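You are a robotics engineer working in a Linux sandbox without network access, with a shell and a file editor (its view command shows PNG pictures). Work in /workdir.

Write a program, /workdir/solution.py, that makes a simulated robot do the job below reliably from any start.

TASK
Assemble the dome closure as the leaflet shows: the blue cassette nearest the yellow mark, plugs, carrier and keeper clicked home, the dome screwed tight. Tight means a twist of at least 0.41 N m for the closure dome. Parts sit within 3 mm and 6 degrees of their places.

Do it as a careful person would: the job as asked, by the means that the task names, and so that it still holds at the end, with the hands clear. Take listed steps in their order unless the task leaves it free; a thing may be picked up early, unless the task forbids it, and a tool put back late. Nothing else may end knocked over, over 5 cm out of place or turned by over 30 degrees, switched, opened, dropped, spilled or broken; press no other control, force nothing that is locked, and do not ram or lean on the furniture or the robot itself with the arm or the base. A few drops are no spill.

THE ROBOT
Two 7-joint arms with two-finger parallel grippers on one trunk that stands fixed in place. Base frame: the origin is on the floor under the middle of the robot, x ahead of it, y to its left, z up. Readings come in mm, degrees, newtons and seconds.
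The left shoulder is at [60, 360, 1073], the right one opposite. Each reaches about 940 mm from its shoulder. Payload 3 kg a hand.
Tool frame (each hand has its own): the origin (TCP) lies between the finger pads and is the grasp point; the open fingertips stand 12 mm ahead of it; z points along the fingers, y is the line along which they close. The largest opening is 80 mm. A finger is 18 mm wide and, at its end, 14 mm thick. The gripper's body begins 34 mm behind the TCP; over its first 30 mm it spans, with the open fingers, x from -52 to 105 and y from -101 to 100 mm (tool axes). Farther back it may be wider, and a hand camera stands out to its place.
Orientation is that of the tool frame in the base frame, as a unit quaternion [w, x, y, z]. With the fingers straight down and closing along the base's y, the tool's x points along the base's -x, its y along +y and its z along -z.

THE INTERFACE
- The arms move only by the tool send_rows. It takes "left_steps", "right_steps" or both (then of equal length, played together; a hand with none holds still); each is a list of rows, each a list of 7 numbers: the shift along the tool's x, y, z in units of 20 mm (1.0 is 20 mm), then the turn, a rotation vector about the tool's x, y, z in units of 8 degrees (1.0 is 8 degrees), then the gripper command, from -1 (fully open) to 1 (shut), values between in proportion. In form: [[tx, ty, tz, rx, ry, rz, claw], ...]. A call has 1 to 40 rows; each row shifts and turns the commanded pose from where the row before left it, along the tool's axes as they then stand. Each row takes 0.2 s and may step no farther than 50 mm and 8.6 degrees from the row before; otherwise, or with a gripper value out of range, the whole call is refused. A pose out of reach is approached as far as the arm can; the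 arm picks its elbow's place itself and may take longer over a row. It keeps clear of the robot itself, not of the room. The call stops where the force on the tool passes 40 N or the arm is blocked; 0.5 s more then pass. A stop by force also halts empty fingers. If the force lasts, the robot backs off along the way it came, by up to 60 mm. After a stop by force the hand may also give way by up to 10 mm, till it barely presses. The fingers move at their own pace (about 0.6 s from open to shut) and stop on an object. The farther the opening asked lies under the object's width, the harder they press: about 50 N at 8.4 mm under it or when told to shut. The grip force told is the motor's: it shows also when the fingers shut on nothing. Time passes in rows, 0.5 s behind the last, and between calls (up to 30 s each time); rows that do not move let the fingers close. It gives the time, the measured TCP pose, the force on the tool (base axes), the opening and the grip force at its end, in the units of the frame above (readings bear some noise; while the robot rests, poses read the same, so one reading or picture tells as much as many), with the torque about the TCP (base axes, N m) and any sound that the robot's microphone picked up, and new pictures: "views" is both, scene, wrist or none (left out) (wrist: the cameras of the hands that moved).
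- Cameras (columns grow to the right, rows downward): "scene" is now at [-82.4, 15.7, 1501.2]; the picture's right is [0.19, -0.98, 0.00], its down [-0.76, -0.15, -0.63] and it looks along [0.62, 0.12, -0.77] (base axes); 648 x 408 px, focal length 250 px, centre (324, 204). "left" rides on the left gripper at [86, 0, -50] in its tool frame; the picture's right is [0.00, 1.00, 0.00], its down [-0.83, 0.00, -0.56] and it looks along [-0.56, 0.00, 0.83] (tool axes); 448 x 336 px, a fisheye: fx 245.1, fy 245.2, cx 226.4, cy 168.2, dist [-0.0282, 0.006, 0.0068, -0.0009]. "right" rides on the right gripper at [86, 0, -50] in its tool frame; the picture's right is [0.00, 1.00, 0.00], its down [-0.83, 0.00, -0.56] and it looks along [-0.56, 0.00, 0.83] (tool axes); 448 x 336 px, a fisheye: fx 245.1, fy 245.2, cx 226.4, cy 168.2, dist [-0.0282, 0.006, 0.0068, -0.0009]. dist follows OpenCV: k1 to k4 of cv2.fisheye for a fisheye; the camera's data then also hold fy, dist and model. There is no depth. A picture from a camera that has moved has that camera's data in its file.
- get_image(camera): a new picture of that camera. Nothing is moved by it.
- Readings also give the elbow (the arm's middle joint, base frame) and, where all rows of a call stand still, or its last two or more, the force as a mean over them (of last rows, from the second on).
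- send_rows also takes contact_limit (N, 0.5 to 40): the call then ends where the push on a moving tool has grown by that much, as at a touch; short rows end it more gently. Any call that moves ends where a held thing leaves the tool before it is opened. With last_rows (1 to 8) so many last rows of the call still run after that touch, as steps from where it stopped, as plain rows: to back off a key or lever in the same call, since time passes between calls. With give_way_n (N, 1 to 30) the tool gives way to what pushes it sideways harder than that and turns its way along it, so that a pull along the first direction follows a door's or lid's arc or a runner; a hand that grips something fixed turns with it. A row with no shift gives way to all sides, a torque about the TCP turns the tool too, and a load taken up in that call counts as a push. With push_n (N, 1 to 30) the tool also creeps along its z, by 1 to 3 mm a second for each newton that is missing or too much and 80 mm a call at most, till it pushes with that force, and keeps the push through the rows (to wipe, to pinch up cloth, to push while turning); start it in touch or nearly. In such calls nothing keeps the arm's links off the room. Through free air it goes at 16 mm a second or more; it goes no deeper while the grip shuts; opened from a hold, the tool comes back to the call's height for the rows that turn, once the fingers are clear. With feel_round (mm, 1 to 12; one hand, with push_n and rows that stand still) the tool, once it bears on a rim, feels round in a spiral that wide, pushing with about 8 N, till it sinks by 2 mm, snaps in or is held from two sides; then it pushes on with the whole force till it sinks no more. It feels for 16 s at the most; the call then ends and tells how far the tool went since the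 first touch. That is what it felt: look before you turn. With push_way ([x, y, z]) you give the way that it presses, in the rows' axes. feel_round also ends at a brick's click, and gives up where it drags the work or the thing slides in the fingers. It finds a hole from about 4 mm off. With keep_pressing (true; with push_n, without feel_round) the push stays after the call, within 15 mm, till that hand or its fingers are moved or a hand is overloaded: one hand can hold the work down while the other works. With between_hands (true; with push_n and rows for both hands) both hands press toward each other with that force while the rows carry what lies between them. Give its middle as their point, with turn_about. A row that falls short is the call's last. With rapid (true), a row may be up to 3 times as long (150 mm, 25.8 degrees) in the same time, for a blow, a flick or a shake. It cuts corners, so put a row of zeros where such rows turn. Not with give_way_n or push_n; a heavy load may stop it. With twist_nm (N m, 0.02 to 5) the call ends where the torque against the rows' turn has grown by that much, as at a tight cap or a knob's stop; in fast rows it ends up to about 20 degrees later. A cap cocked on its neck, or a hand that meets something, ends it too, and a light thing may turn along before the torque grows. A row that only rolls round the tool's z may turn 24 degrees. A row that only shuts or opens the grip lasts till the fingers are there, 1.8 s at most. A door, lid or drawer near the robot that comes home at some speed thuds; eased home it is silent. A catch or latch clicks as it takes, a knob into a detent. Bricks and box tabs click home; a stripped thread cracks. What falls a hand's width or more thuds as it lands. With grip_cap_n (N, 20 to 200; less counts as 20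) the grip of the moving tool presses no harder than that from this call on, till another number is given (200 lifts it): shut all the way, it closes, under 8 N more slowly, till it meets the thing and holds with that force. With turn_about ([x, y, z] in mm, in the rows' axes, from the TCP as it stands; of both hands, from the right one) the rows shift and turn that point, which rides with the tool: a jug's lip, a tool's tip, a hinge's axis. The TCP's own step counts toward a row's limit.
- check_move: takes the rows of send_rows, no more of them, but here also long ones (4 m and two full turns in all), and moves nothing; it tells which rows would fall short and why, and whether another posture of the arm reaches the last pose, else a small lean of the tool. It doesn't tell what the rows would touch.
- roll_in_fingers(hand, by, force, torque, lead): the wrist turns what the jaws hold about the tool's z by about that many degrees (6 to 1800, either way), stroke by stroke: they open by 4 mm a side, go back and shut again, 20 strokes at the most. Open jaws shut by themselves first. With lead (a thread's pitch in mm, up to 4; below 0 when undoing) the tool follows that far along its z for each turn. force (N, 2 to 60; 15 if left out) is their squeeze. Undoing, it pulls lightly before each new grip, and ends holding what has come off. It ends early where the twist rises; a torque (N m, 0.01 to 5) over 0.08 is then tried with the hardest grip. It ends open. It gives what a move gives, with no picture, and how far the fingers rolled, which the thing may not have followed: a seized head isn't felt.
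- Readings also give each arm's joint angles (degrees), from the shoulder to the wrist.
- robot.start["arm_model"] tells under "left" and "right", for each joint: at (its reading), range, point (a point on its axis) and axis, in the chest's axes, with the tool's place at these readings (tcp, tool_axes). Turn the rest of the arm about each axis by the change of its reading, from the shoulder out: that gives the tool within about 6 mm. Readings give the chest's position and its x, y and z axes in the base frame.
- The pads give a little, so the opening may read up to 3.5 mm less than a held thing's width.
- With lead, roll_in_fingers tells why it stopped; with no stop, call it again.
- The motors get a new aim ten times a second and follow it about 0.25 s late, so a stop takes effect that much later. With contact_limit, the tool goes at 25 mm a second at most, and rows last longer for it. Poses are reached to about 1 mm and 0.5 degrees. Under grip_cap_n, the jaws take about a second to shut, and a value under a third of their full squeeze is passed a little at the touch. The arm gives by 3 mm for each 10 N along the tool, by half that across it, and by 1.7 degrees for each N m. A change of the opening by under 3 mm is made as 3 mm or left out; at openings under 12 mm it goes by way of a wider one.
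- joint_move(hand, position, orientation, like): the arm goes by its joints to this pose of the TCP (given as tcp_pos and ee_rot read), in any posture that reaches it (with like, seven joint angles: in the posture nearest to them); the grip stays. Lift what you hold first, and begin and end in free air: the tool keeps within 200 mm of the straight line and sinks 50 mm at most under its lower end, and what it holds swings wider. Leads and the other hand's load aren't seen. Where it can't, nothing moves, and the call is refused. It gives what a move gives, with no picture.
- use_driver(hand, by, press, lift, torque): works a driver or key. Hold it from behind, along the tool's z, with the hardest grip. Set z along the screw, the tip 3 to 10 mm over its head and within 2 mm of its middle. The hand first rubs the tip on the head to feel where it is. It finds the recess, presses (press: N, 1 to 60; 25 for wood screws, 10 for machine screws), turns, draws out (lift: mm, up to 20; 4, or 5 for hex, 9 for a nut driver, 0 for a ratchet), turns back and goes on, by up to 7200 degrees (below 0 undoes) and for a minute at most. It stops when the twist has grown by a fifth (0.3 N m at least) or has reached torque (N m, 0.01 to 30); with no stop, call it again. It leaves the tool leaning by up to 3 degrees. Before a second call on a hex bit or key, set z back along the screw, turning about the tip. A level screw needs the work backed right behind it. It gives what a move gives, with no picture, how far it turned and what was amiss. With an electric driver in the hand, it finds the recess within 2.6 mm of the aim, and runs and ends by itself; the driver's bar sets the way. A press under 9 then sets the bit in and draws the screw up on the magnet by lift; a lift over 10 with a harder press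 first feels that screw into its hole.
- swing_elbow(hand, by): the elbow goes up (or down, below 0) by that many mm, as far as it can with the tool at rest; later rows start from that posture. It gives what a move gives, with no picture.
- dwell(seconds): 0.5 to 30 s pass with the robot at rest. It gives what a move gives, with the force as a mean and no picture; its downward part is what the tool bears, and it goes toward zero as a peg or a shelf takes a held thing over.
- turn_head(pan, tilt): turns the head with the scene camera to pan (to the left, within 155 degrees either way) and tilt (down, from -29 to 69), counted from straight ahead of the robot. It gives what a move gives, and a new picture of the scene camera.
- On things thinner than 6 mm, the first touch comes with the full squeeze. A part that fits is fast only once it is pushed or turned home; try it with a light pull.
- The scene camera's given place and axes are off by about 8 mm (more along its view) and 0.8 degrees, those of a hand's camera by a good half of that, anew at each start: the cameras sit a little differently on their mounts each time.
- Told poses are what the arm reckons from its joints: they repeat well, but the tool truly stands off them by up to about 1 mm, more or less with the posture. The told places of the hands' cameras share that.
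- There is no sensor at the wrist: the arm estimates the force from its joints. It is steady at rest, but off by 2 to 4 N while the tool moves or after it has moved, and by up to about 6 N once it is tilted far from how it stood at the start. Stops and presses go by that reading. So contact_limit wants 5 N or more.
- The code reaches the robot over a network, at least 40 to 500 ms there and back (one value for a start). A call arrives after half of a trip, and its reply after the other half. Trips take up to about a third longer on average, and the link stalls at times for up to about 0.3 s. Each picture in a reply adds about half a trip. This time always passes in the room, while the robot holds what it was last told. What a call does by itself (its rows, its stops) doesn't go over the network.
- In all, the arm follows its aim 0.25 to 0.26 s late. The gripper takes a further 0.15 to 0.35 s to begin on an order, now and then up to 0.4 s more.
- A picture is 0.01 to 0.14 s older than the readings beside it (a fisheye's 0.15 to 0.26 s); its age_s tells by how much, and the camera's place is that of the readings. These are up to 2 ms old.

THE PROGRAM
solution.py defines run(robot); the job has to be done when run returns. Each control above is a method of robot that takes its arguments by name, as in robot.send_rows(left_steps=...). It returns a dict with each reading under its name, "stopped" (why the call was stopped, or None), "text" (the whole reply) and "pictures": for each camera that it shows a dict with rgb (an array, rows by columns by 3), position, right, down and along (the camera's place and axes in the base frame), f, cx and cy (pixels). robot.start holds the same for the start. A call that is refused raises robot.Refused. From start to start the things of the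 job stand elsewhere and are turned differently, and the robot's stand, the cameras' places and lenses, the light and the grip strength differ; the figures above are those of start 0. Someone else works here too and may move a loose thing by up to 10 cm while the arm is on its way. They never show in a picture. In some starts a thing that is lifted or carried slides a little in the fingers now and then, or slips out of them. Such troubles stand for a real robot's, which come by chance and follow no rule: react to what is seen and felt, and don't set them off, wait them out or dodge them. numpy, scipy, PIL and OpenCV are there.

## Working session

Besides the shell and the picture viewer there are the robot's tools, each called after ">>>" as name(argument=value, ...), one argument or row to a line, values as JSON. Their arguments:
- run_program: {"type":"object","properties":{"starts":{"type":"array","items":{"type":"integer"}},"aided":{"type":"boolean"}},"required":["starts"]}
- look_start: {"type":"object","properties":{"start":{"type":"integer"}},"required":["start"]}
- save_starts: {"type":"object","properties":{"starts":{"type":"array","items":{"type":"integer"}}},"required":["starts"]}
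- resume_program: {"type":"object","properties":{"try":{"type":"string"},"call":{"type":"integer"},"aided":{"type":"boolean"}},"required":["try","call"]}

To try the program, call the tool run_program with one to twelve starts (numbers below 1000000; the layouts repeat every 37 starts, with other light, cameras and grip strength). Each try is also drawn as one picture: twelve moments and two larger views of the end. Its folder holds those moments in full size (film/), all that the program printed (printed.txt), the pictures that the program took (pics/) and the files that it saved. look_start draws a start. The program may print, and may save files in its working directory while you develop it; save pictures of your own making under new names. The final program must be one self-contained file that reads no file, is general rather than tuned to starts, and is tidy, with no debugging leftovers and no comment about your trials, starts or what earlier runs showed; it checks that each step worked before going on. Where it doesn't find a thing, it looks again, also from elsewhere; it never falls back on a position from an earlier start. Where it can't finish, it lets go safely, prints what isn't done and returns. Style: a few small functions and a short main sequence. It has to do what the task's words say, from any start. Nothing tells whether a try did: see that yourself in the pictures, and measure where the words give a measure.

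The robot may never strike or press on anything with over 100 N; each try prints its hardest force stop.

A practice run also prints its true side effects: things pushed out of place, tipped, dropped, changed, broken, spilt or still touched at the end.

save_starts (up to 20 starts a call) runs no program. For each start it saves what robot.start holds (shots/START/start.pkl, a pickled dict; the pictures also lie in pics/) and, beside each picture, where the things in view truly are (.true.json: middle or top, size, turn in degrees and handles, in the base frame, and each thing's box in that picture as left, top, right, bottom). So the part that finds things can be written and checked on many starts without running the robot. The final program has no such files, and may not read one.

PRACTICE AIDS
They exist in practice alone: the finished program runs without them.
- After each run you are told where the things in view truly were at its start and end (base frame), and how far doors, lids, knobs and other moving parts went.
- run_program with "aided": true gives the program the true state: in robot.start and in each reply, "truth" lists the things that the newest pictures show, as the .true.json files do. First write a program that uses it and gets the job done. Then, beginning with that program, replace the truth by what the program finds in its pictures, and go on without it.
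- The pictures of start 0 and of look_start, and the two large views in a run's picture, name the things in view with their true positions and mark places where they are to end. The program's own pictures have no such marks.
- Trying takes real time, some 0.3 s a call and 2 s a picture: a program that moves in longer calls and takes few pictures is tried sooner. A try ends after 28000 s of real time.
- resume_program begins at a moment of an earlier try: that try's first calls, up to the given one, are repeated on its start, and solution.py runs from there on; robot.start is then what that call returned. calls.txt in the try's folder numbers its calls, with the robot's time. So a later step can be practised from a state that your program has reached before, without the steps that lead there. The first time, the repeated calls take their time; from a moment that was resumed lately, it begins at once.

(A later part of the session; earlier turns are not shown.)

```bash
cd /workdir/dev; cat p40_arm.py p50_plan.py
```

```text
# ---------------------------------------------------------------- the arms

DOWN = turn(y=180)
HAND = Shape(box(-21, 21, -103, 103, -112, -34), box(-52, -21, -18, 18, -86, -46), cyl(48, -290, -112),
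             box(21, 106, -22, 22, -90, -47), box(106, 119, -22, 22, -90, -62))


class Trouble(Exception):
    """A step did not go as it should."""


class Moved(Trouble):
    """A thing is no longer where it was seen."""


class Chain:
    """An arm's kinematics, for many postures at once."""

    def __init__(self, model, chest, outward):
        self.rest = np.radians(model["at"])
        self.low, self.high = np.radians(model["range"]).T
        self.low[3] = max(self.low[3], np.radians(20))  # the elbow is stretched out before its stop
        self.points, self.axes = np.add(model["point"], chest), unit(model["axis"])
        self.points[5] -= 90 * outward * self.axes[5]  # in the wrist's housing, which stands out on the inner side
        self.tool = shift(*np.add(model["tcp"], chest))
        self.tool[:3, :3] = Rotation.from_matrix(np.transpose(model["tool_axes"])).as_matrix()

    def forward(self, angles):
        """Tool poses, and a point on and the direction of each joint's axis."""
        pose, points, axes = np.tile(np.eye(4), (len(angles), 1, 1)), [], []
        for point, axis, angle in zip(self.points, self.axes, (angles - self.rest).T[..., None, None]):
            points.append(pose[:, :3, :3] @ point + pose[:, :3, 3])
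            axes.append(pose[:, :3, :3] @ axis)
            k = np.cross(np.eye(3), axis)
            pose[:, :3, :3] = pose[:, :3, :3] @ (np.eye(3) + np.sin(angle) * k + (1 - np.cos(angle)) * k @ k)
            pose[:, :3, 3] = points[-1] - pose[:, :3, :3] @ point
        return pose @ self.tool, np.stack(points, 1), np.stack(axes, 1)

    def strain(self, angles):
        """A cost that grows near the joints' limits and as the elbow swings out, and its slope."""
        half = (self.high - self.low) / 2
        u, swing = (angles - self.low) / half - 1, angles * [0, 0, 1, 0, 0, 0, 0]
        return (2 * u ** 8 + 0.1 * u ** 2 + 0.3 * swing ** 2).sum(1), (16 * u ** 7 + 0.2 * u) / half + 0.6 * swing

    def solve(self, goals, angles):
        """Joint angles for the goals, found from the given ones, and their strain (inf if out of reach)."""
        for ease in [0.12] * 30 + [0] * 6:
            pose, points, axes = self.forward(angles)
            twist = Rotation.from_matrix(goals[:, :3, :3] @ pose[:, :3, :3].transpose(0, 2, 1)).as_rotvec()
            error = np.hstack([(goals - pose)[:, :3, 3] / 300, twist])
            moves = np.concatenate([np.cross(axes, pose[:, None, :3, 3] - points) / 300, axes], 2)
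            step = -ease * self.strain(angles)[1].clip(-1, 1)
            rest = error - (step[:, None] @ moves)[:, 0]
            step += (moves @ np.linalg.solve(moves.transpose(0, 2, 1) @ moves + 0.002 * np.eye(6), rest[..., None]))[..., 0]
            step /= np.maximum(1, np.abs(step).max(1, keepdims=True) / 0.5)
            angles = np.clip(angles + step, self.low + 0.12, self.high - 0.12)
        return angles, np.where(np.linalg.norm(error, axis=1) < 0.003, self.strain(angles)[0], np.inf)

    def postures(self, goals):
        """The least strained joint angles for each goal, and that strain."""
        seeds = self.rest * [1, 1, 0, 1, 0, 1, 0] + np.radians([[0] * 6 + [roll] for roll in (-150, -45, 60)])
        angles, strain = self.solve(np.repeat(goals, 3, axis=0), np.tile(seeds, (len(goals), 1)))
        best = np.arange(len(goals)) * 3 + strain.reshape(-1, 3).argmin(1)
        return angles[best], strain[best]


@lru_cache(maxsize=None)
def fingers(opening):
    return Fingers(opening)


def clearance(things, tool, opening, joints=None, load=None):
    """The least distance of a hand, its forearm (given the joints' points) and its load from the things."""
    bodies = [(HAND, tool), (fingers(round(opening)), tool)] + ([(load.shape, tool @ load.in_hand)] if load else [])
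    least = min(apply(tool, HAND.skin)[:, 2].min() - TABLE, 40)
    for thing in (t for t in things if t.pose is not None and t is not load):
        for shape, pose in bodies:
            least = shape.gap(pose, thing.shape, thing.pose, least) if least > 0 else least
        for end, radius in () if joints is None else ((joints[4], 85), (joints[5], 65)):
            forearm = apply(inv(thing.pose), np.linspace(joints[3], end, 8))
            least = min(least, thing.shape.distance(forearm).min() - radius, end[2] - TABLE - radius)
    return least


class Arm:
    """One arm: its readings, its camera and its moves among the things."""

    def __init__(self, robot, side, things):
        self.robot, self.side, self.things, self.reply = robot, side, things, robot.start
        self.outward = 1 if side == "left" else -1
        self.chain = Chain(robot.start["arm_model"][side], robot.start["chest position"], self.outward)
        self.mount, self.opening, self.load, self.clicked, self.tried = CAMERA_MOUNT, 80.0, None, False, []
        self.home = shift(300, 660 * self.outward, 1130) @ DOWN

    def read(self, name):
        return np.array(self.reply[f"{self.side}_{name}"], float)

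    @property
    def pose(self):
        pose = shift(*self.read("tcp_pos"))
        pose[:3, :3] = Rotation.from_quat(np.roll(self.read("ee_rot"), -1)).as_matrix()
        return pose

    @property
    def width(self):
        return float(self.read("width"))

    @property
    def angles(self):
        return np.radians(self.read("joint angles"))

    def order(self, control, **arguments):
        """Calls one of the robot's controls; returns why it was stopped, if so."""
        try:
            self.reply = control(**arguments)
        except self.robot.Refused as refusal:
            raise Trouble(str(refusal))
        self.clicked |= any(word in str(self.reply.get("heard")) for word in ("snap", "click"))
        if self.load:
            self.load.pose = self.pose @ self.load.in_hand
        return self.reply["stopped"]

    def send(self, steps, **options):
        """Plays steps (mm and degrees, in the tool's axes); returns why they were stopped, if so."""
        claw = float(np.clip(1 - self.opening / 40, -1, 1))
        rows = [[*map(float, np.divide(step, [20, 20, 20, 8, 8, 8])), claw] for step in steps]
        return self.order(self.robot.send_rows, **{f"{self.side}_steps": rows}, **options)

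    def grip(self, opening, **options):
        self.opening = min(opening, 80.0)
        self.send([np.zeros(6)], **options)
        return self.width

    def glide(self, *goals, pace=25.0, **options):
        """Moves the tool in straight lines through the goals, by 'pace' mm a row; returns why it stopped, if so."""
        steps = []
        for start, goal in zip((self.pose, *goals), goals):
            way, twist = (inv(start) @ goal)[:3, 3], turn_between(start, goal)
            n = int(max(np.linalg.norm(way) / pace, np.linalg.norm(twist) / 8.4)) + 1
            steps += [np.r_[apply(turn(*-twist * i / n), way), twist] / n for i in range(n)]
        for first in range(0, len(steps), 40):
            if self.send(steps[first:first + 40], **options):
                break
        return self.reply["stopped"]

    def move(self, *goals, **options):
        """Glides through the goals and makes sure of arriving; a hand that was pressing gets there at the second go."""
        stopped = self.glide(*goals, **options)
        if not stopped and apart(self.pose, goals[-1]) > 3:
            stopped = self.glide(goals[-1], **options)
        if stopped or apart(self.pose, goals[-1]) > 8:
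            raise Trouble(stopped or f"the {self.side} arm falls short")

    def push(self, force):
        """Presses straight down with this force for a moment."""
        self.send([np.zeros(6)] * 7, push_n=force, push_way=(-self.pose[2, :3]).tolist())
        say(self, f'push{force}')

    def look(self):
        self.send([np.zeros(6)], views="wrist")
        return View(self.reply["pictures"][self.side], self.pose @ self.mount, [(fingers(round(self.width)), self.pose)])

    def headroom(self, tool, joints):
        """How far a pose on the way must be raised to pass everything."""
        for rise in range(0, 330, 15):
            pose = lifted(tool, rise)
            lowest = apply(pose @ self.load.in_hand, self.load.shape.skin)[:, 2].min() if self.load else np.inf
            if min(lowest, pose[2, 3] - 25) > TABLE + 12 and \
                    clearance(self.things, pose, self.width, joints + rise * UP, self.load) > 18:
                return rise
        raise Trouble("no free way")

    def route(self, goal, angles, straight):
        """Stops on the way to the goal, no higher than need be, and their postures."""
        start = self.pose
        legs = 1 + int(max(np.linalg.norm((goal - start)[:3, 3]) / 160, np.abs(angles - self.angles).max() / 0.7))
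        postures = np.linspace(self.angles, angles, 5 * legs + 1)
        path, joints, _ = self.chain.forward(postures)
        offsets = straight * (np.linspace(start[:3, 3], goal[:3, 3], len(path)) - path[:, :3, 3])
        path[:, :3, 3] += offsets
        path[0], path[-1] = start, goal
        rises = [self.headroom(*at) for at in zip(path, joints + offsets[:, None])]
        floor = path[::5, 2, 3] + [max(rises[max(k - 4, 0):k + 5]) for k in range(0, len(path), 5)]
        path[::5, 2, 3] = np.minimum(np.maximum.accumulate(floor), np.maximum.accumulate(floor[::-1])[::-1])
        return path[::5], postures[::5]

    def travel(self, goal, angles=None):
        """Goes over the things to the goal, in short legs so that the arm takes the planned postures."""
        angles = self.chain.postures(goal[None])[0][0] if angles is None else angles
        stops, postures = self.route(goal, angles, straight=True)
        if np.isinf(self.chain.solve(stops, postures)[1]).any():
            note('CURVED', self.side, show(self.pose), show(goal))
            stops, postures = self.route(goal, angles, straight=False)
        self.glide(stops[0])
        for stop, posture in zip(stops[1:], postures[1:]):
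            self.swing(stop, posture)
        self.move(goal, pace=15, contact_limit=12)

    def swing(self, goal, angles):
        """Goes to the goal by the joints, in the posture nearest to these angles; if that is refused, by rows."""
        quaternion = np.roll(Rotation.from_matrix(goal[:3, :3]).as_quat(), 1)
        try:
            stopped = self.order(self.robot.joint_move, hand=self.side, position=goal[:3, 3].tolist(),
                                 orientation=quaternion.tolist(), like=np.degrees(angles).tolist())
        except Trouble:
            note('REFUSED', self.side, show(self.pose), show(goal))
            stopped = self.glide(goal, contact_limit=15)
        if stopped:
            raise Trouble(stopped)

    @property
    def parked(self):
        return apart(self.pose, self.home) < 20

    def park(self):
        if not self.parked:
            self.travel(self.home)

    def calibrate(self):
        """Finds how the camera sits on the hand from the edges of its own fingers, turning from a busy background."""
        for heading in (0, -50, 50, -100, 100):
            if heading:
                self.travel(shift(450, 300 * self.outward, 1080) @ turn(z=heading) @ DOWN)
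            sights = []
            for opening in (20, 50, 80):
                self.grip(opening)
                sights.append((View(self.look().lens, CAMERA_MOUNT), Fingers(self.width), np.eye(4)))
            starts = (CAMERA_MOUNT @ shift(*offset) @ inv(CAMERA_MOUNT)
                      for offset in product((-9, -3, 3, 9), (-9, -3, 3, 9), range(-18, 19, 6)))
            fit = max((refine(sights, start, CAMERA_MOUNT, [4, 4, 4, 0.4, 0.4, 0.4], worth=500) for start in starts),
                      key=lambda f: f.quality)
            if fit.quality > 0.66:
                self.mount = inv(fit.pose) @ CAMERA_MOUNT
                return
        raise Trouble(f"the {self.side} camera doesn't show its fingers")


# ---------------------------------------------------------------- ways to hold and move a part

# A grip's pose is the tool's, in the part's frame. A kind of part may be put down in its 'rests' and may also
# have fallen into its 'falls'; let go in one of its 'tips', it sinks onto a rest. It looks the same in all its 'likes'.
# Counted up from its seat, it enters at 'entry', has room for the fingers at 'drop', and is guided from 'catch'.
# One that clicks home has a 'press': the fingertips on its top.
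Grip = namedtuple("Grip", "pose width opening cost")
Kind = namedtuple("Kind", "shape rests falls likes grips entry drop catch press tips",
                  defaults=([], [np.eye(4)], [], 0, 0, 0, None, []))
Way = namedtuple("Way", "cost arm grip tool angles")
Move = namedtuple("Move", "cost pick goal")


def grips(frame, width, opening, pitches, cost=0.0):
    """Grips that close along the frame's y, pitched about it; below 0 the camera is on the lower side."""
    return [Grip(frame @ turn(y=pitch) @ DOWN, width, opening, cost + abs(pitch) / 500) for pitch in pitches]


UPRIGHT, ACROSS, ENDWISE, HALF_TURN = np.eye(4), turn(z=90), turn(x=-90), turn(z=180)
ROUND, TWO_WAY = [turn(z=angle) for angle in range(0, 360, 15)], [UPRIGHT, HALF_TURN]
EITHER_END = TWO_WAY + [shift(z=79.8) @ turn(x=180) @ like for like in TWO_WAY]
KINDS = {
    "leaflet": Kind(LEAFLET, [turn(x=-29.5)]),
    "stand": Kind(STAND, [UPRIGHT], [], TWO_WAY),
    "base": Kind(BASE, [UPRIGHT], [], TWO_WAY,
                 grips(shift(85, 0, 20), 22, 42, [50, 55]) + grips(shift(-85, 0, 20), 22, 42, [-10, -19, -32])),
    "ring": Kind(RING, [UPRIGHT], [], ROUND,
                 grips(shift(0, 46, 13.7), 6, 26, [0]) + grips(shift(0, 46, 16), 6, 26, [25], 0.5), entry=28, drop=28),
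    "plug": Kind(PLUG, [shift(z=7.9) @ turn(y=90)], [UPRIGHT, shift(z=21.1) @ turn(y=180)], ROUND,
                 grips(shift(z=22), 15.8, 32, [-45, 0]) +
                 grips(shift(z=14.5), 15.8, 32, [-65, -90, 90, 115, 135, -132], 0.2) +
                 grips(shift(z=10.5) @ ENDWISE, 21.3, 38, [0], 0.3) +
                 grips(shift(z=10.5) @ ENDWISE @ HALF_TURN, 21.3, 38, [0], 0.3),
                 entry=7, drop=3, catch=4, press=Grip(shift(z=33.7) @ DOWN, 1, 0, 0), tips=[turn(y=112)]),
    "carrier": Kind(CARRIER, [shift(z=15) @ turn(x=90), UPRIGHT], [shift(z=29) @ turn(y=90)], TWO_WAY,
                    grips(shift(z=57) @ ACROSS, 58, 76, [-45, 0]) +
                    grips(shift(z=30) @ ACROSS, 58, 76, [-65, -90, 90, 115, 135]) +
                    grips(shift(0, 6, 4.8) @ ENDWISE, 9.5, 26, [0, 30], 0.3) +
                    grips(shift(0, 6, 4.8) @ ENDWISE @ HALF_TURN, 9.5, 26, [0, 30], 0.3),
                    entry=8, catch=8.5, press=Grip(shift(z=79.8) @ ACROSS @ DOWN, 38, 38, 0)),
    "cassette": Kind(CASSETTE, [shift(z=3) @ turn(x=90)], [shift(z=8), UPRIGHT, shift(z=24.5) @ turn(y=90)], EITHER_END,
                     grips(shift(0, -6, 74) @ ACROSS, 49, 64, [0]) + grips(shift(0, 6, 74) @ ACROSS, 49, 64, [0]) +
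                     grips(shift(0, 12, 80) @ ACROSS, 49, 64, [-45], 0.5) + grips(shift(0, 11, 40) @ ACROSS, 49, 64, [-90]) +
                     grips(shift(-22, 0, 40), 6, 26, [-90], 1.0),
                     entry=58, catch=12, tips=[turn(x=45), turn(x=-45), turn(x=20) @ turn(y=90)]),
    "keeper": Kind(KEEPER, [UPRIGHT], [], TWO_WAY,
                   grips(shift(z=13.7), 31, 48, [0, 20, 40]) + grips(shift(z=13.7) @ ACROSS, 56, 74, [0, 20, 40], 0.1),
                   entry=12, catch=4.5, press=Grip(shift(z=25.9) @ ACROSS @ DOWN, 16, 16, 0)),
    "dome": Kind(DOME, [UPRIGHT, shift(z=47) @ turn(y=90)], [], ROUND,
                 grips(shift(z=143.7), 46, 62, [0]) + grips(shift(z=146.5), 46, 62, [-25, -45, -65]) +
                 grips(shift(-8, 0, 141), 46, 62, [-90], 0.3) + grips(shift(0, 45.3, 1), 3.5, 24, [120, 135, 150], 1.5),
                 entry=100, catch=9),
}
TAN, BLACK, GREY, WHITE = (0, 0, 0), (-0.27, -0.08, 0.2), (-0.05, -0.09, 0.18), (0.08, -0.07, 0.15)
RED, ORANGE, GREEN, BLUE = (-0.14, 0.7, 0.07), (-0.12, 0.4, -0.18), (-0.16, -0.5, -0.19), (-0.18, -0.4, 0.55)


class Thing:
    """One of the things on the table; its seat is its assembled pose in the base's frame."""

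    def __init__(self, things, name, kind, colour, seat=None):
        self.things, self.name, self.kind, self.colour, self.seat = things, name, KINDS[kind], colour, seat
        self.shape, self.pose, self.mounted, self.grip, self.in_hand = self.kind.shape, None, {}, None, None
        things.append(self)

    @property
    def others(self):
        return [t for t in self.things if t not in self.pieces and t.pose is not None]

    @property
    def pieces(self):
        """The thing and all that is mounted on it, with their poses in its frame."""
        return {self: UPRIGHT, **self.mounted}

    @property
    def middle(self):
        return apply(self.pose, self.shape.mid)

    def put(self, pose):
        for piece, offset in self.pieces.items():
            piece.pose = pose @ offset

    def supposing(self, pose, question):
        """The answer to a question if the thing had this pose."""
        before = self.pose
        self.put(pose)
        answer = question()
        self.put(before)
        return answer


def off_table(tool, opening):
    """The tool pose, raised as far as its fingertips need."""
    corners = list(product((-9, 9), (-opening / 2 - 14, opening / 2 + 14), [12.2]))
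    return lifted(tool, max(TABLE + 1.5 - apply(tool, corners)[:, 2].min(), 0))


def workable(arm, tool):
    """Whether the wrist is clear of both shoulders, and the hand's lean and its jaws' slant suit its height."""
    height, (x, y, _) = tool[2, 3] - TABLE, apply(tool, -200 * UP)
    own, other = (np.hypot(x - 60, y - 360 * side) for side in (arm.outward, -arm.outward))
    return own > 190 and other > 260 and \
        lean(tool) < (92 if height > 120 else 68) and abs(tool[2, 1]) < (0.72 if height > 35 else 0.15)


def best_way(arm, thing, grip, tools, opening, rise):
    """Of these tool poses, the one that the arm can come to and leave most easily, and has tried least; None if none."""
    tools = np.array([off_table(t, opening) for t in tools if workable(arm, t)])
    if not len(tools):
        return None
    angles, strain = arm.chain.postures(tools)
    if np.isfinite(strain).any():
        near = np.concatenate([tools @ shift(z=-50), lifted(tools, rise)])
        strain = np.maximum(strain, arm.chain.solve(near, np.tile(angles, (2, 1)))[1].reshape(2, -1).max(0))
    for tool in arm.tried:
        strain += 0.5 * (apart(tools, tool) < 50) + 0.3 * (np.linalg.norm((tools - tool)[:, :3, 3], axis=1) < 50)
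    others, best = [t for t in arm.things if t is not thing], None
    for k in np.argsort(strain)[:np.isfinite(strain).sum()]:
        if best and best.cost < strain[k] + 0.1:
            break
        tool, joints = tools[k], arm.chain.forward(angles[k:k + 1])[1][0]
        room = min(clearance(others, tool, opening, joints), clearance(others, tool, grip.width - 1) + 0.5)
        for pose in (tool @ shift(z=-25), tool @ shift(z=-50), lifted(tool, 40)):
            room = min(room, clearance(others, pose, opening)) if room > 0 else room
        cost = strain[k] + 2 / (1 + max(room, 0)) + abs(tool[2, 1])
        if room > 0 and (not best or cost < best.cost):
            best = Way(cost, arm, grip, tool, angles[k])
    return best


def pickups(arms, thing, pose, skews=(0,)):
    """The ways to take hold of the thing where it has this pose."""
    found = (best_way(arm, thing, grip, [pose @ like @ grip.pose @ turn(z=skew)
                                         for like, skew in product(thing.kind.likes, skews)], grip.opening, 40)
             for arm in arms for grip in thing.kind.grips)
    return sorted(filter(None, found), key=lambda way: way.cost + way.grip.cost)


def placing(arm, thing, grip, in_hand, goal, hover=30):
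    """The best way to set the thing at the goal, in any of its like turns."""
    tools = [goal @ like @ inv(in_hand) for like in thing.kind.likes]
    return best_way(arm, thing, grip, tools, grip.width + 10, thing.kind.entry + 20 if goal[2, 3] > TABLE + 35 else hover)


def cheapest_move(picks, thing, pose, goal):
    best = None
    for pick in picks:
        cost = pick.cost + pick.grip.cost
        if best and best.cost < cost + 0.1:
            break
        place = placing(pick.arm, thing, pick.grip, inv(pick.tool) @ pose, goal)
        if place and (not best or cost + place.cost < best.cost):
            best = Move(cost + place.cost, pick, goal)
    return best


def stages(thing, spots):
    """Poses in which to put the thing down for a new grip: roomy and near ones first."""
    points = np.c_[spots, np.full(len(spots), TABLE + 12)]
    room = np.min([t.shape.distance(apply(inv(t.pose), points)) for t in thing.others], axis=0)
    merit, places = np.minimum(room - thing.shape.half.max(), 60) - 0.2 * np.linalg.norm(spots - [520, 0], axis=1), []
    for _ in range(6):
        places.append(spots[merit.argmax()])
        merit[np.linalg.norm(spots - places[-1], axis=1) < 70] = -np.inf
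    for rests, (x, y) in product((thing.kind.rests, thing.kind.tips), places):
        for rest, yaw in product(rests, (0, 45, -45, 90, -90, 180)):
            centred = shift(*-apply(rest, thing.shape.mid)[:2], -apply(rest, thing.shape.skin)[:, 2].min()) @ rest
            top = np.degrees(np.arctan2(rest[1, 2], rest[0, 2]))
            pose = shift(x, y, TABLE) @ turn(z=180 - top + yaw) @ centred
            if all(thing.shape.gap(pose, t.shape, t.pose, 12) >= 12 for t in thing.others):
                yield pose


def plan(arms, thing, seat, stages):
    """The next move for the thing: to its seat, or else to one of the stages, where it can be taken better."""
    picks = pickups(arms, thing, thing.pose)
    best, makeshift = cheapest_move(picks, thing, thing.pose, seat), None
    picks = picks or [way for way in pickups(arms, thing, thing.pose, skews=(-25, 25))
                      if fingers(way.grip.opening).gap(way.tool, thing.shape, thing.pose) > 0]
    for tried, stage in enumerate(stages if picks else []):
        if best and best.cost < 3 + tried / 3:
            break
        first = cheapest_move(picks, thing, thing.pose, stage)
        second = first and cheapest_move(pickups(arms, thing, stage), thing, stage, seat)
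        makeshift = makeshift or first
        if second and (not best or first.cost + second.cost + 0.5 < best.cost):
            best = first._replace(cost=first.cost + second.cost + 0.5)
    return best or makeshift
```

```bash
cd /workdir/dev; cat p60_bench.py p70_steps.py
```

```text
# ---------------------------------------------------------------- keeping track of the table

SLOTS = [shift(0, y, 8) for y in (-42, 0, 42)]
LOOKOUTS = [[(370, 200, 0), (700, 200, 0)], [(520, 60, -45), (600, 420, 30)],
            [(740, 100, -20), (400, 420, 70)], [(330, 100, -100)]]


class Bench:
    """The arms and the things; the parts are listed in the leaflet's order."""

    def __init__(self, robot):
        things = self.things = []
        self.arms = [Arm(robot, side, things) for side in ("left", "right")]
        self.leaflet = Thing(things, "leaflet", "leaflet", WHITE)
        self.base = Thing(things, "base", "base", BLACK)
        self.dome = Thing(things, "dome", "dome", BLACK, shift(z=41))
        self.cassettes = [Thing(things, f"{name} cassette", "cassette", colour, shift(0, y, 54))
                          for name, colour, y in (("green", GREEN, 9), ("orange", ORANGE, 0), ("blue", BLUE, -9))]
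        self.stand = Thing(things, "stand", "stand", BLACK)
        self.carrier = Thing(things, "carrier", "carrier", GREY, shift(z=44.3))
        self.ring = Thing(things, "ring", "ring", ORANGE, shift(z=24))
        self.keeper = Thing(things, "keeper", "keeper", WHITE, shift(z=124.3))
        self.plugs = [Thing(things, f"{name} plug", "plug", RED, shift(0, y, 44.3)) for name, y in (("first", 29), ("second", -29))]
        self.parts = [self.ring, *self.plugs, self.carrier, *self.cassettes, self.keeper, self.dome]
        self.stand.mounted, self.spots = dict(zip(self.cassettes, SLOTS)), None

    def go(self, way, goal):
        """Takes the way's arm to the goal, with the other one out of its way."""
        for arm in self.arms:
            if arm is not way.arm:
                arm.park()
        way.arm.tried.append(way.tool)
        way.arm.travel(goal, way.angles)

    def start_afresh(self):
        """Forgets which tool poses have been tried."""
        for arm in self.arms:
            arm.tried.clear()

    @property
    def free_arms(self):
        return [arm for arm in self.arms if not arm.load]

    def look_at(self, point, headings=range(0, 360, 15)):
        """A picture from as nearly above the point as a hand can easily get."""
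        ways = []
        for rank, (back, height) in enumerate(((-20, 200), (60, 200), (-20, 320), (110, 320), (240, 320))):
            tools = [shift(*point[:2], TABLE + height) @ turn(z=heading) @ shift(-back) @ DOWN for heading in headings]
            for way in filter(None, (best_way(arm, None, Grip(None, 80, 80, 0), tools, 80, 0) for arm in self.free_arms)):
                ways.append((way.cost + 2 * rank + np.linalg.norm((way.arm.pose - way.tool)[:3, 3]) / 700, way))
        if not ways:
            return []
        way = min(ways, key=itemgetter(0))[1]
        self.go(way, way.tool)
        way.arm.grip(80)
        return [way.arm.look()]

    def survey(self, missing):
        """Finds these things, looking from more places and at last from close by while one is missing; returns the views."""
        views = []
        for arm in self.arms:
            arm.park()
        for places in LOOKOUTS:
            for arm in self.free_arms:
                arm.grip(80)
                for x, y, heading in places:
                    arm.travel(shift(x, y * arm.outward, 1060) @ turn(z=heading * arm.outward) @ DOWN)
                    views.append(arm.look())
                arm.park()
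            missing = [thing for thing in missing if not find(views, thing)]
            if not missing:
                break
        for thing in (t for t in missing if t is not self.leaflet):
            hints = [apply(pose, thing.shape.mid) for score, pose in candidates(views, thing)[:3] if score > 0.7]
            if not any(find(self.look_at(hint), thing) for hint in hints):
                raise Trouble(f"the {thing.name} isn't found")
        return views

    def search(self, thing, views=None):
        """Finds a thing again that may have been moved or may have fallen, a cassette perhaps back into a slot."""
        if not find(views or self.look_at(thing.middle), thing):
            self.survey([thing])
            find(self.look_at(thing.middle), thing)
        for slot in SLOTS if thing in self.cassettes else []:
            if np.linalg.norm(apply(self.stand.pose @ slot, CASSETTE.mid) - thing.middle) < 14:
                self.stand.mounted[thing], thing.pose = slot, self.stand.pose @ slot

    def take_stock(self):
        """Finds everything, and the spots between the things where a part may be put down."""
        views = self.survey([thing for thing in self.things if thing not in self.cassettes])
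        self.sort_cassettes(views)
        self.find_mark(views)
        hull = cv2.convexHull(np.float32([t.middle[:2] for t in self.things if t is not self.leaflet]))
        self.spots = np.array([spot for spot in product(range(250, 950, 20), range(-700, 700, 20))
                               if cv2.pointPolygonTest(hull, spot, False) >= 0], float)

    def sort_cassettes(self, views):
        """Tells by their colours which cassette stands in which slot."""
        stand, strip = self.stand, np.array([list(product(range(-18, 19, 6), [0], (72, 76)))], float)

        def match(cassette, slot):
            points = apply(stand.pose @ slot, strip)
            return sum(np.mean(v.likeness(points, cassette.colour) * v.shows(v.project(points))) for v in views)

        order = max(permutations(self.cassettes), key=lambda order: sum(map(match, order, SLOTS)))
        if min(map(match, order, SLOTS)) < 0.2:
            raise Trouble("the cassettes' colours aren't seen")
        stand.mounted = dict(zip(order, SLOTS))
        stand.put(stand.pose)

    def find_mark(self, views):
        """Turns the base's frame so that the yellow mark lies on its -y side."""
        base, mark = self.base, np.array(list(product(range(-8, 9, 2), range(-55, -48), (16, 22))), float)
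        heading = np.degrees(np.arctan2(base.pose[1, 0], base.pose[0, 0]))
        for side in (None, 0, 90, -90):
            if side is not None:
                views = self.look_at(base.middle, heading + side + np.array([-20, 0, 20] if side else [0, 180]))
                base.put(measure(views, base, base.pose, FLAT).pose)
            yellow = [max([np.percentile(-sample(v.tints, v.project(apply(base.pose @ flip, mark)))[..., 2], 90) for v in views
                           if v.sees(apply(base.pose @ flip, mark[None])).all()], default=0) for flip in (UPRIGHT, HALF_TURN)]
            note('mark', np.round(yellow, 2))
            if max(yellow) > max(0.25, min(yellow) + 0.18):
                return base.put(base.pose @ (UPRIGHT if yellow[0] > yellow[1] else HALF_TURN))
        raise Trouble("the yellow mark isn't seen")


# ---------------------------------------------------------------- the steps of the job

FLAT = [3, 3, 1, 0.2, 0.2, 3]
FIRM, LOOSE = [0.5, 0.8, 0.5, 0.8, 1.5, 0.8], [4, 0.8, 4, 0.8, 8, 0.8]
PROBES = [(0, 0), (1.5, 0), (-1.5, 0), (0, 1.3), (0, -1.3), (3, 0), (-3, 0)]


def track(view, thing):
    """Corrects the pose of a thing that was seen a moment ago, unless it is hidden."""
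    fit = measure([view], thing, thing.pose, FLAT)
    note(thing.name, 'tracked', fit, thing.pose)
    if fit.count > 40:
        if fit.quality < 0.2 or np.linalg.norm(apply(fit.pose, thing.shape.mid) - thing.middle) > 6:
            raise Moved(f"the {thing.name} isn't where it was")
        thing.put(fit.pose)


def check_load(arm, view):
    """Checks that the part is still held, and corrects its pose where it has slid in the fingers."""
    part = arm.load
    if abs(arm.width - part.grip.width + 1) > 3 or arm.width < 1.5:
        raise Trouble(f"the {part.name} isn't held as it should be")
    firm, loose = (measure([view], part, part.pose, slack, arm.pose) for slack in (FIRM, LOOSE))
    note(part.name, 'held', firm, part.pose, arm.pose)
    note(part.name, '  loose', loose, part.pose, arm.pose)
    if firm.count > 30 and max(firm.quality, loose.quality) < 0.35:
        raise Trouble(f"the {part.name} isn't seen in the fingers as it was taken")
    if firm.count > 30 and loose.quality > firm.quality + 0.2:
        part.pose, part.in_hand = loose.pose, inv(arm.pose) @ loose.pose


def seated(views, part, seat):
    """Whether the views show the part in its seat, or just short of it."""
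    fit = measure(views, part, seat, [1.5, 1.5, 3, 3, 3, 2])
    note(part.name, 'seated', fit, seat)
    off = apply(fit.pose, part.shape.mid) - apply(seat, part.shape.mid)
    return fit.quality > 0.4 and np.hypot(*off[:2]) < 3 and off[2] < (8 if part.kind.press else 4)


def reach_for(bench, way, thing):
    """Brings the open fingers round the thing, checking on the way that it stays; returns the grip's pose."""
    arm, grip = way.arm, inv(thing.pose) @ way.tool
    bench.go(way, way.tool @ shift(z=-50))
    arm.grip(way.grip.opening)
    track(arm.look(), thing)
    tool = off_table(thing.pose @ grip, way.grip.opening)
    grip = inv(thing.pose) @ tool
    arm.move(tool @ shift(z=-25), pace=10, contact_limit=15)
    arm.move(tool, pace=5, contact_limit=12)
    track(arm.look(), thing)
    return thing.pose @ grip


def take(bench, way, part):
    arm, tool = way.arm, reach_for(bench, way, bench.stand if part in bench.stand.mounted else part)
    miss = (inv(arm.pose) @ tool)[:3, 3] * [1, 0, 1]
    arm.grip(0, grip_cap_n=20 if part is bench.ring else 200)
    bench.stand.mounted.pop(part, None)
    for each in bench.arms:
        each.clicked = False
    arm.load, part.grip, part.in_hand = part, way.grip, shift(*miss) @ inv(tool) @ part.pose
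    arm.move(lifted(arm.pose, 45), pace=10)
    check_load(arm, arm.look())


def let_go(arm):
    arm.load = None
    if arm.opening == 0:
        arm.grip(arm.width + 11)
    arm.glide(arm.pose @ shift(z=-50), pace=15)


def put_down(bench, arm, stages, hover=30):
    """Sets the held part on the table, in the first of these poses that the arm can reach."""
    part = arm.load
    way = next(filter(None, (placing(arm, part, part.grip, part.in_hand, stage, hover) for stage in stages)), None)
    if not way:
        raise Trouble(f"no place to put the {part.name}")
    bench.go(way, lifted(way.tool, hover))
    arm.glide(lifted(way.tool, -1.5), pace=4, contact_limit=6)
    let_go(arm)
    part.pose = way.tool @ part.in_hand


def hold_lug(bench, hold):
    reach_for(bench, hold, bench.base)
    if abs(hold.arm.grip(0, grip_cap_n=200) - hold.grip.width) > 2:
        raise Trouble("the base's lug isn't held")


def slide_path(base, hold, goal):
    """The poses in which a hand that holds a lug slides the base to the goal; None if the way isn't free."""
    way, yaw, chain = (goal - base.pose)[:3, 3], turn_between(base.pose, goal)[2], hold.arm.chain
    poses = [shift(*way * t) @ base.pose @ turn(z=yaw * t) for t in np.linspace(0, 1, 12)[1:]]
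    tools = np.array(poses) @ inv(base.pose) @ hold.tool
    angles, strain = chain.solve(tools, np.tile(hold.angles, (len(tools), 1)))
    free = all(clearance(base.others, tool, hold.grip.opening, joints) > 2 and
               all(base.shape.gap(pose, t.shape, t.pose) > 3 for t in base.others)
               for pose, tool, joints in zip(poses, tools, chain.forward(angles)[1]))
    return tools if free and strain.max() < 3 else None


def slide_base(bench, suits):
    """Slides the base by a lug to a roomy place that suits."""
    base = bench.base
    holds = pickups(bench.arms, base, base.pose)
    goals = sorted(stages(base, bench.spots), key=lambda goal: abs(turn_between(base.pose, goal)[2]) // 50)
    for goal, hold in product(goals, holds):
        path = slide_path(base, hold, goal) if apart(base.pose, goal) > 50 else None
        if path is not None and base.supposing(goal, suits):
            note('SLIDE', hold.arm.side, show(base.pose), show(goal))
            hold_lug(bench, hold)
            hold.arm.move(*path, pace=6)
            base.put(goal)
            let_go(hold.arm)
            bench.start_afresh()
            return bench.search(base)
    raise Trouble("the base can't be moved to a better place")


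def make_room(bench, part):
    """Moves aside the nearest loose thing that keeps the hands from the part."""
    def free():
        return pickups(bench.arms, part, part.pose)

    fixed = {*bench.base.mounted, *bench.stand.pieces, bench.leaflet}
    for thing in sorted(set(part.others) - fixed, key=lambda t: np.linalg.norm(t.middle - part.middle)):
        if thing.supposing(lifted(thing.pose, -1000), free):
            note('ROOM', thing.name)
            if thing is bench.base:
                return slide_base(bench, free)
            picks = pickups(bench.arms, thing, thing.pose)
            for stage in stages(thing, bench.spots):
                move = cheapest_move(picks, thing, thing.pose, stage)
                if move and thing.supposing(stage, free):
                    take(bench, move.pick, thing)
                    return put_down(bench, move.pick.arm, [stage])
    raise Trouble(f"no way to take the {part.name}")


def line_up(bench, arm):
    """Brings the held part just over its seat; returns the seat's pose."""
    part, base, kind = arm.load, bench.base, arm.load.kind
    way = placing(arm, part, part.grip, part.in_hand, lifted(base.pose @ part.seat, kind.drop))
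    if not way:
        raise Trouble(f"the {part.name} can't be set in as it is held")
    seat = inv(base.pose) @ lifted(way.tool, -kind.drop) @ part.in_hand
    bench.go(way, lifted(way.tool, kind.entry - kind.drop + 18))
    for height in (18, 4):
        arm.move(lifted(base.pose @ seat, kind.entry + height) @ inv(part.in_hand), pace=4, contact_limit=8)
        view = arm.look()
        check_load(arm, view)
        if part is not bench.dome:
            track(view, base)
    return base.pose @ seat


def press_home(arm):
    """Pushes straight down, harder and harder, till a click is heard."""
    for force in (22, 30):
        if not arm.clicked:
            arm.push(force)
    if not arm.clicked:
        arm.glide(lifted(arm.pose, -18), pace=0.7)
        say(arm, f'shove')


def lower_in(arm, seat):
    """Lowers the held part into its seat, trying a little to each side where it lands on the rim."""
    part, kind = arm.load, arm.load.kind
    axes = unit([np.cross(arm.pose[:3, 1], UP), arm.pose[:3, 1] * [1, 1, 0]])

    def height():
        return (part.pose - seat)[2, 3]

    for probe in PROBES:
        aim = shift(*np.dot(probe, axes)) @ seat @ inv(part.in_hand)
        arm.move(lifted(aim, kind.entry + 3), pace=4)
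        if not arm.glide(lifted(aim, -7), pace=3, contact_limit=6):
            raise Trouble(f"the {part.name} meets nothing at its seat")
        say(arm, f'in {probe}'); note('   off', show(inv(seat) @ part.pose))
        if kind.press:
            arm.push(12)
            if height() < kind.catch:
                press_home(arm)
        if arm.clicked or height() < (4 if kind.press else kind.catch):
            return
        arm.move(lifted(arm.pose, kind.entry + 3 - height()), pace=4)
        check_load(arm, arm.look())
    raise Trouble(f"the {part.name} doesn't go in")


def set_in(bench, arm):
    """Sets the held part into its seat and lets go; returns whether it is heard or seen to be home."""
    part = arm.load
    try:
        seat = line_up(bench, arm)
    except Moved:
        arm.move(lifted(arm.pose, 50))
        bench.search(bench.base)
        seat = line_up(bench, arm)
    if part is bench.ring:
        arm.move(lifted(seat, part.kind.drop) @ inv(part.in_hand), pace=3, contact_limit=6)
    else:
        lower_in(arm, seat)
    let_go(arm)
    part.pose = seat
    return arm.clicked if part.kind.press else seated([arm.look()], part, seat)


def press_on(bench, part, seat):
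    """Presses a part that stands in its seat with the fingertips; returns whether it is home."""
    press = part.kind.press
    tools = [seat @ like @ press.pose for like in part.kind.likes]
    ways = list(filter(None, (best_way(arm, part, press, tools, press.opening, 30) for arm in bench.arms)))
    if not ways:
        raise Trouble(f"no way to press the {part.name} home")
    way = min(ways, key=lambda way: way.cost)
    arm = way.arm
    bench.go(way, lifted(way.tool, 30))
    track(arm.look(), bench.base)
    tool = bench.base.pose @ part.seat @ inv(seat) @ way.tool
    arm.grip(press.opening, grip_cap_n=200)
    arm.move(lifted(tool, 15), pace=5)
    touched = arm.glide(lifted(tool, -7), pace=3, contact_limit=6)
    if touched:
        press_home(arm)
    home = arm.clicked or touched and (arm.pose - tool)[2, 3] < 2.5
    arm.move(lifted(arm.pose, 40), pace=10)
    return home


def carry(bench, part, seat):
    """Takes a part to its seat, or to a place for a better grip; returns whether it is home."""
    move = plan(bench.arms, part, seat, stages(part, bench.spots))
    if not move:
        return make_room(bench, part)
    note('PLAN', part.name, move.pick.arm.side, [i for i, g in enumerate(part.kind.grips) if g is move.pick.grip], round(move.cost, 1), 'direct' if move.goal is seat else show(move.goal))
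    take(bench, move.pick, part)
    if move.goal is seat:
        return set_in(bench, move.pick.arm)
    put_down(bench, move.pick.arm, [move.goal])
    return False


def advance(bench, part):
    """Looks at a part and does what it needs next; returns whether it is home."""
    seat, sought = bench.base.pose @ part.seat, bench.stand if part in bench.stand.mounted else part
    views = bench.look_at(sought.middle)
    if np.linalg.norm((part.pose - seat)[:2, 3]) < 10 and seated(views, part, seat):
        home = not part.kind.press or any(arm.clicked for arm in bench.arms) or press_on(bench, part, seat)
    else:
        bench.search(sought, views)
        home = carry(bench, part, lifted(seat, part.kind.drop))
    if home:
        bench.base.mounted[part], part.pose = part.seat, bench.base.pose @ part.seat
    return home


def clear_hands(bench):
    """Sets down whatever is held, from well above since it may have swung in the fingers, and draws the hands back."""
    for arm in sorted(bench.arms, key=lambda arm: -arm.pose[2, 3]):
        if arm.load and arm.grip(0) > 1.5:
            hover = 20 + 2 * arm.load.shape.half.max()
            arm.glide(lifted(arm.pose, hover), pace=5)
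            put_down(bench, arm, stages(arm.load, bench.spots), hover)
        elif arm.load or not arm.parked:
            let_go(arm)
        arm.park()


def persist(bench, step, part):
    """Repeats a step till it is done; after a trouble, with free hands and a new look at the base."""
    troubled = False
    bench.start_afresh()
    for _ in range(15):
        try:
            if troubled:
                clear_hands(bench)
                bench.search(bench.base)
            troubled = False
            if step(bench, part):
                return
        except Trouble as trouble:
            print(f"{part.name}: {trouble}; trying again")
            for arm in bench.arms: say(arm, 'TROUBLE')
            troubled = True
    raise Trouble(f"the {part.name} keeps failing")
```

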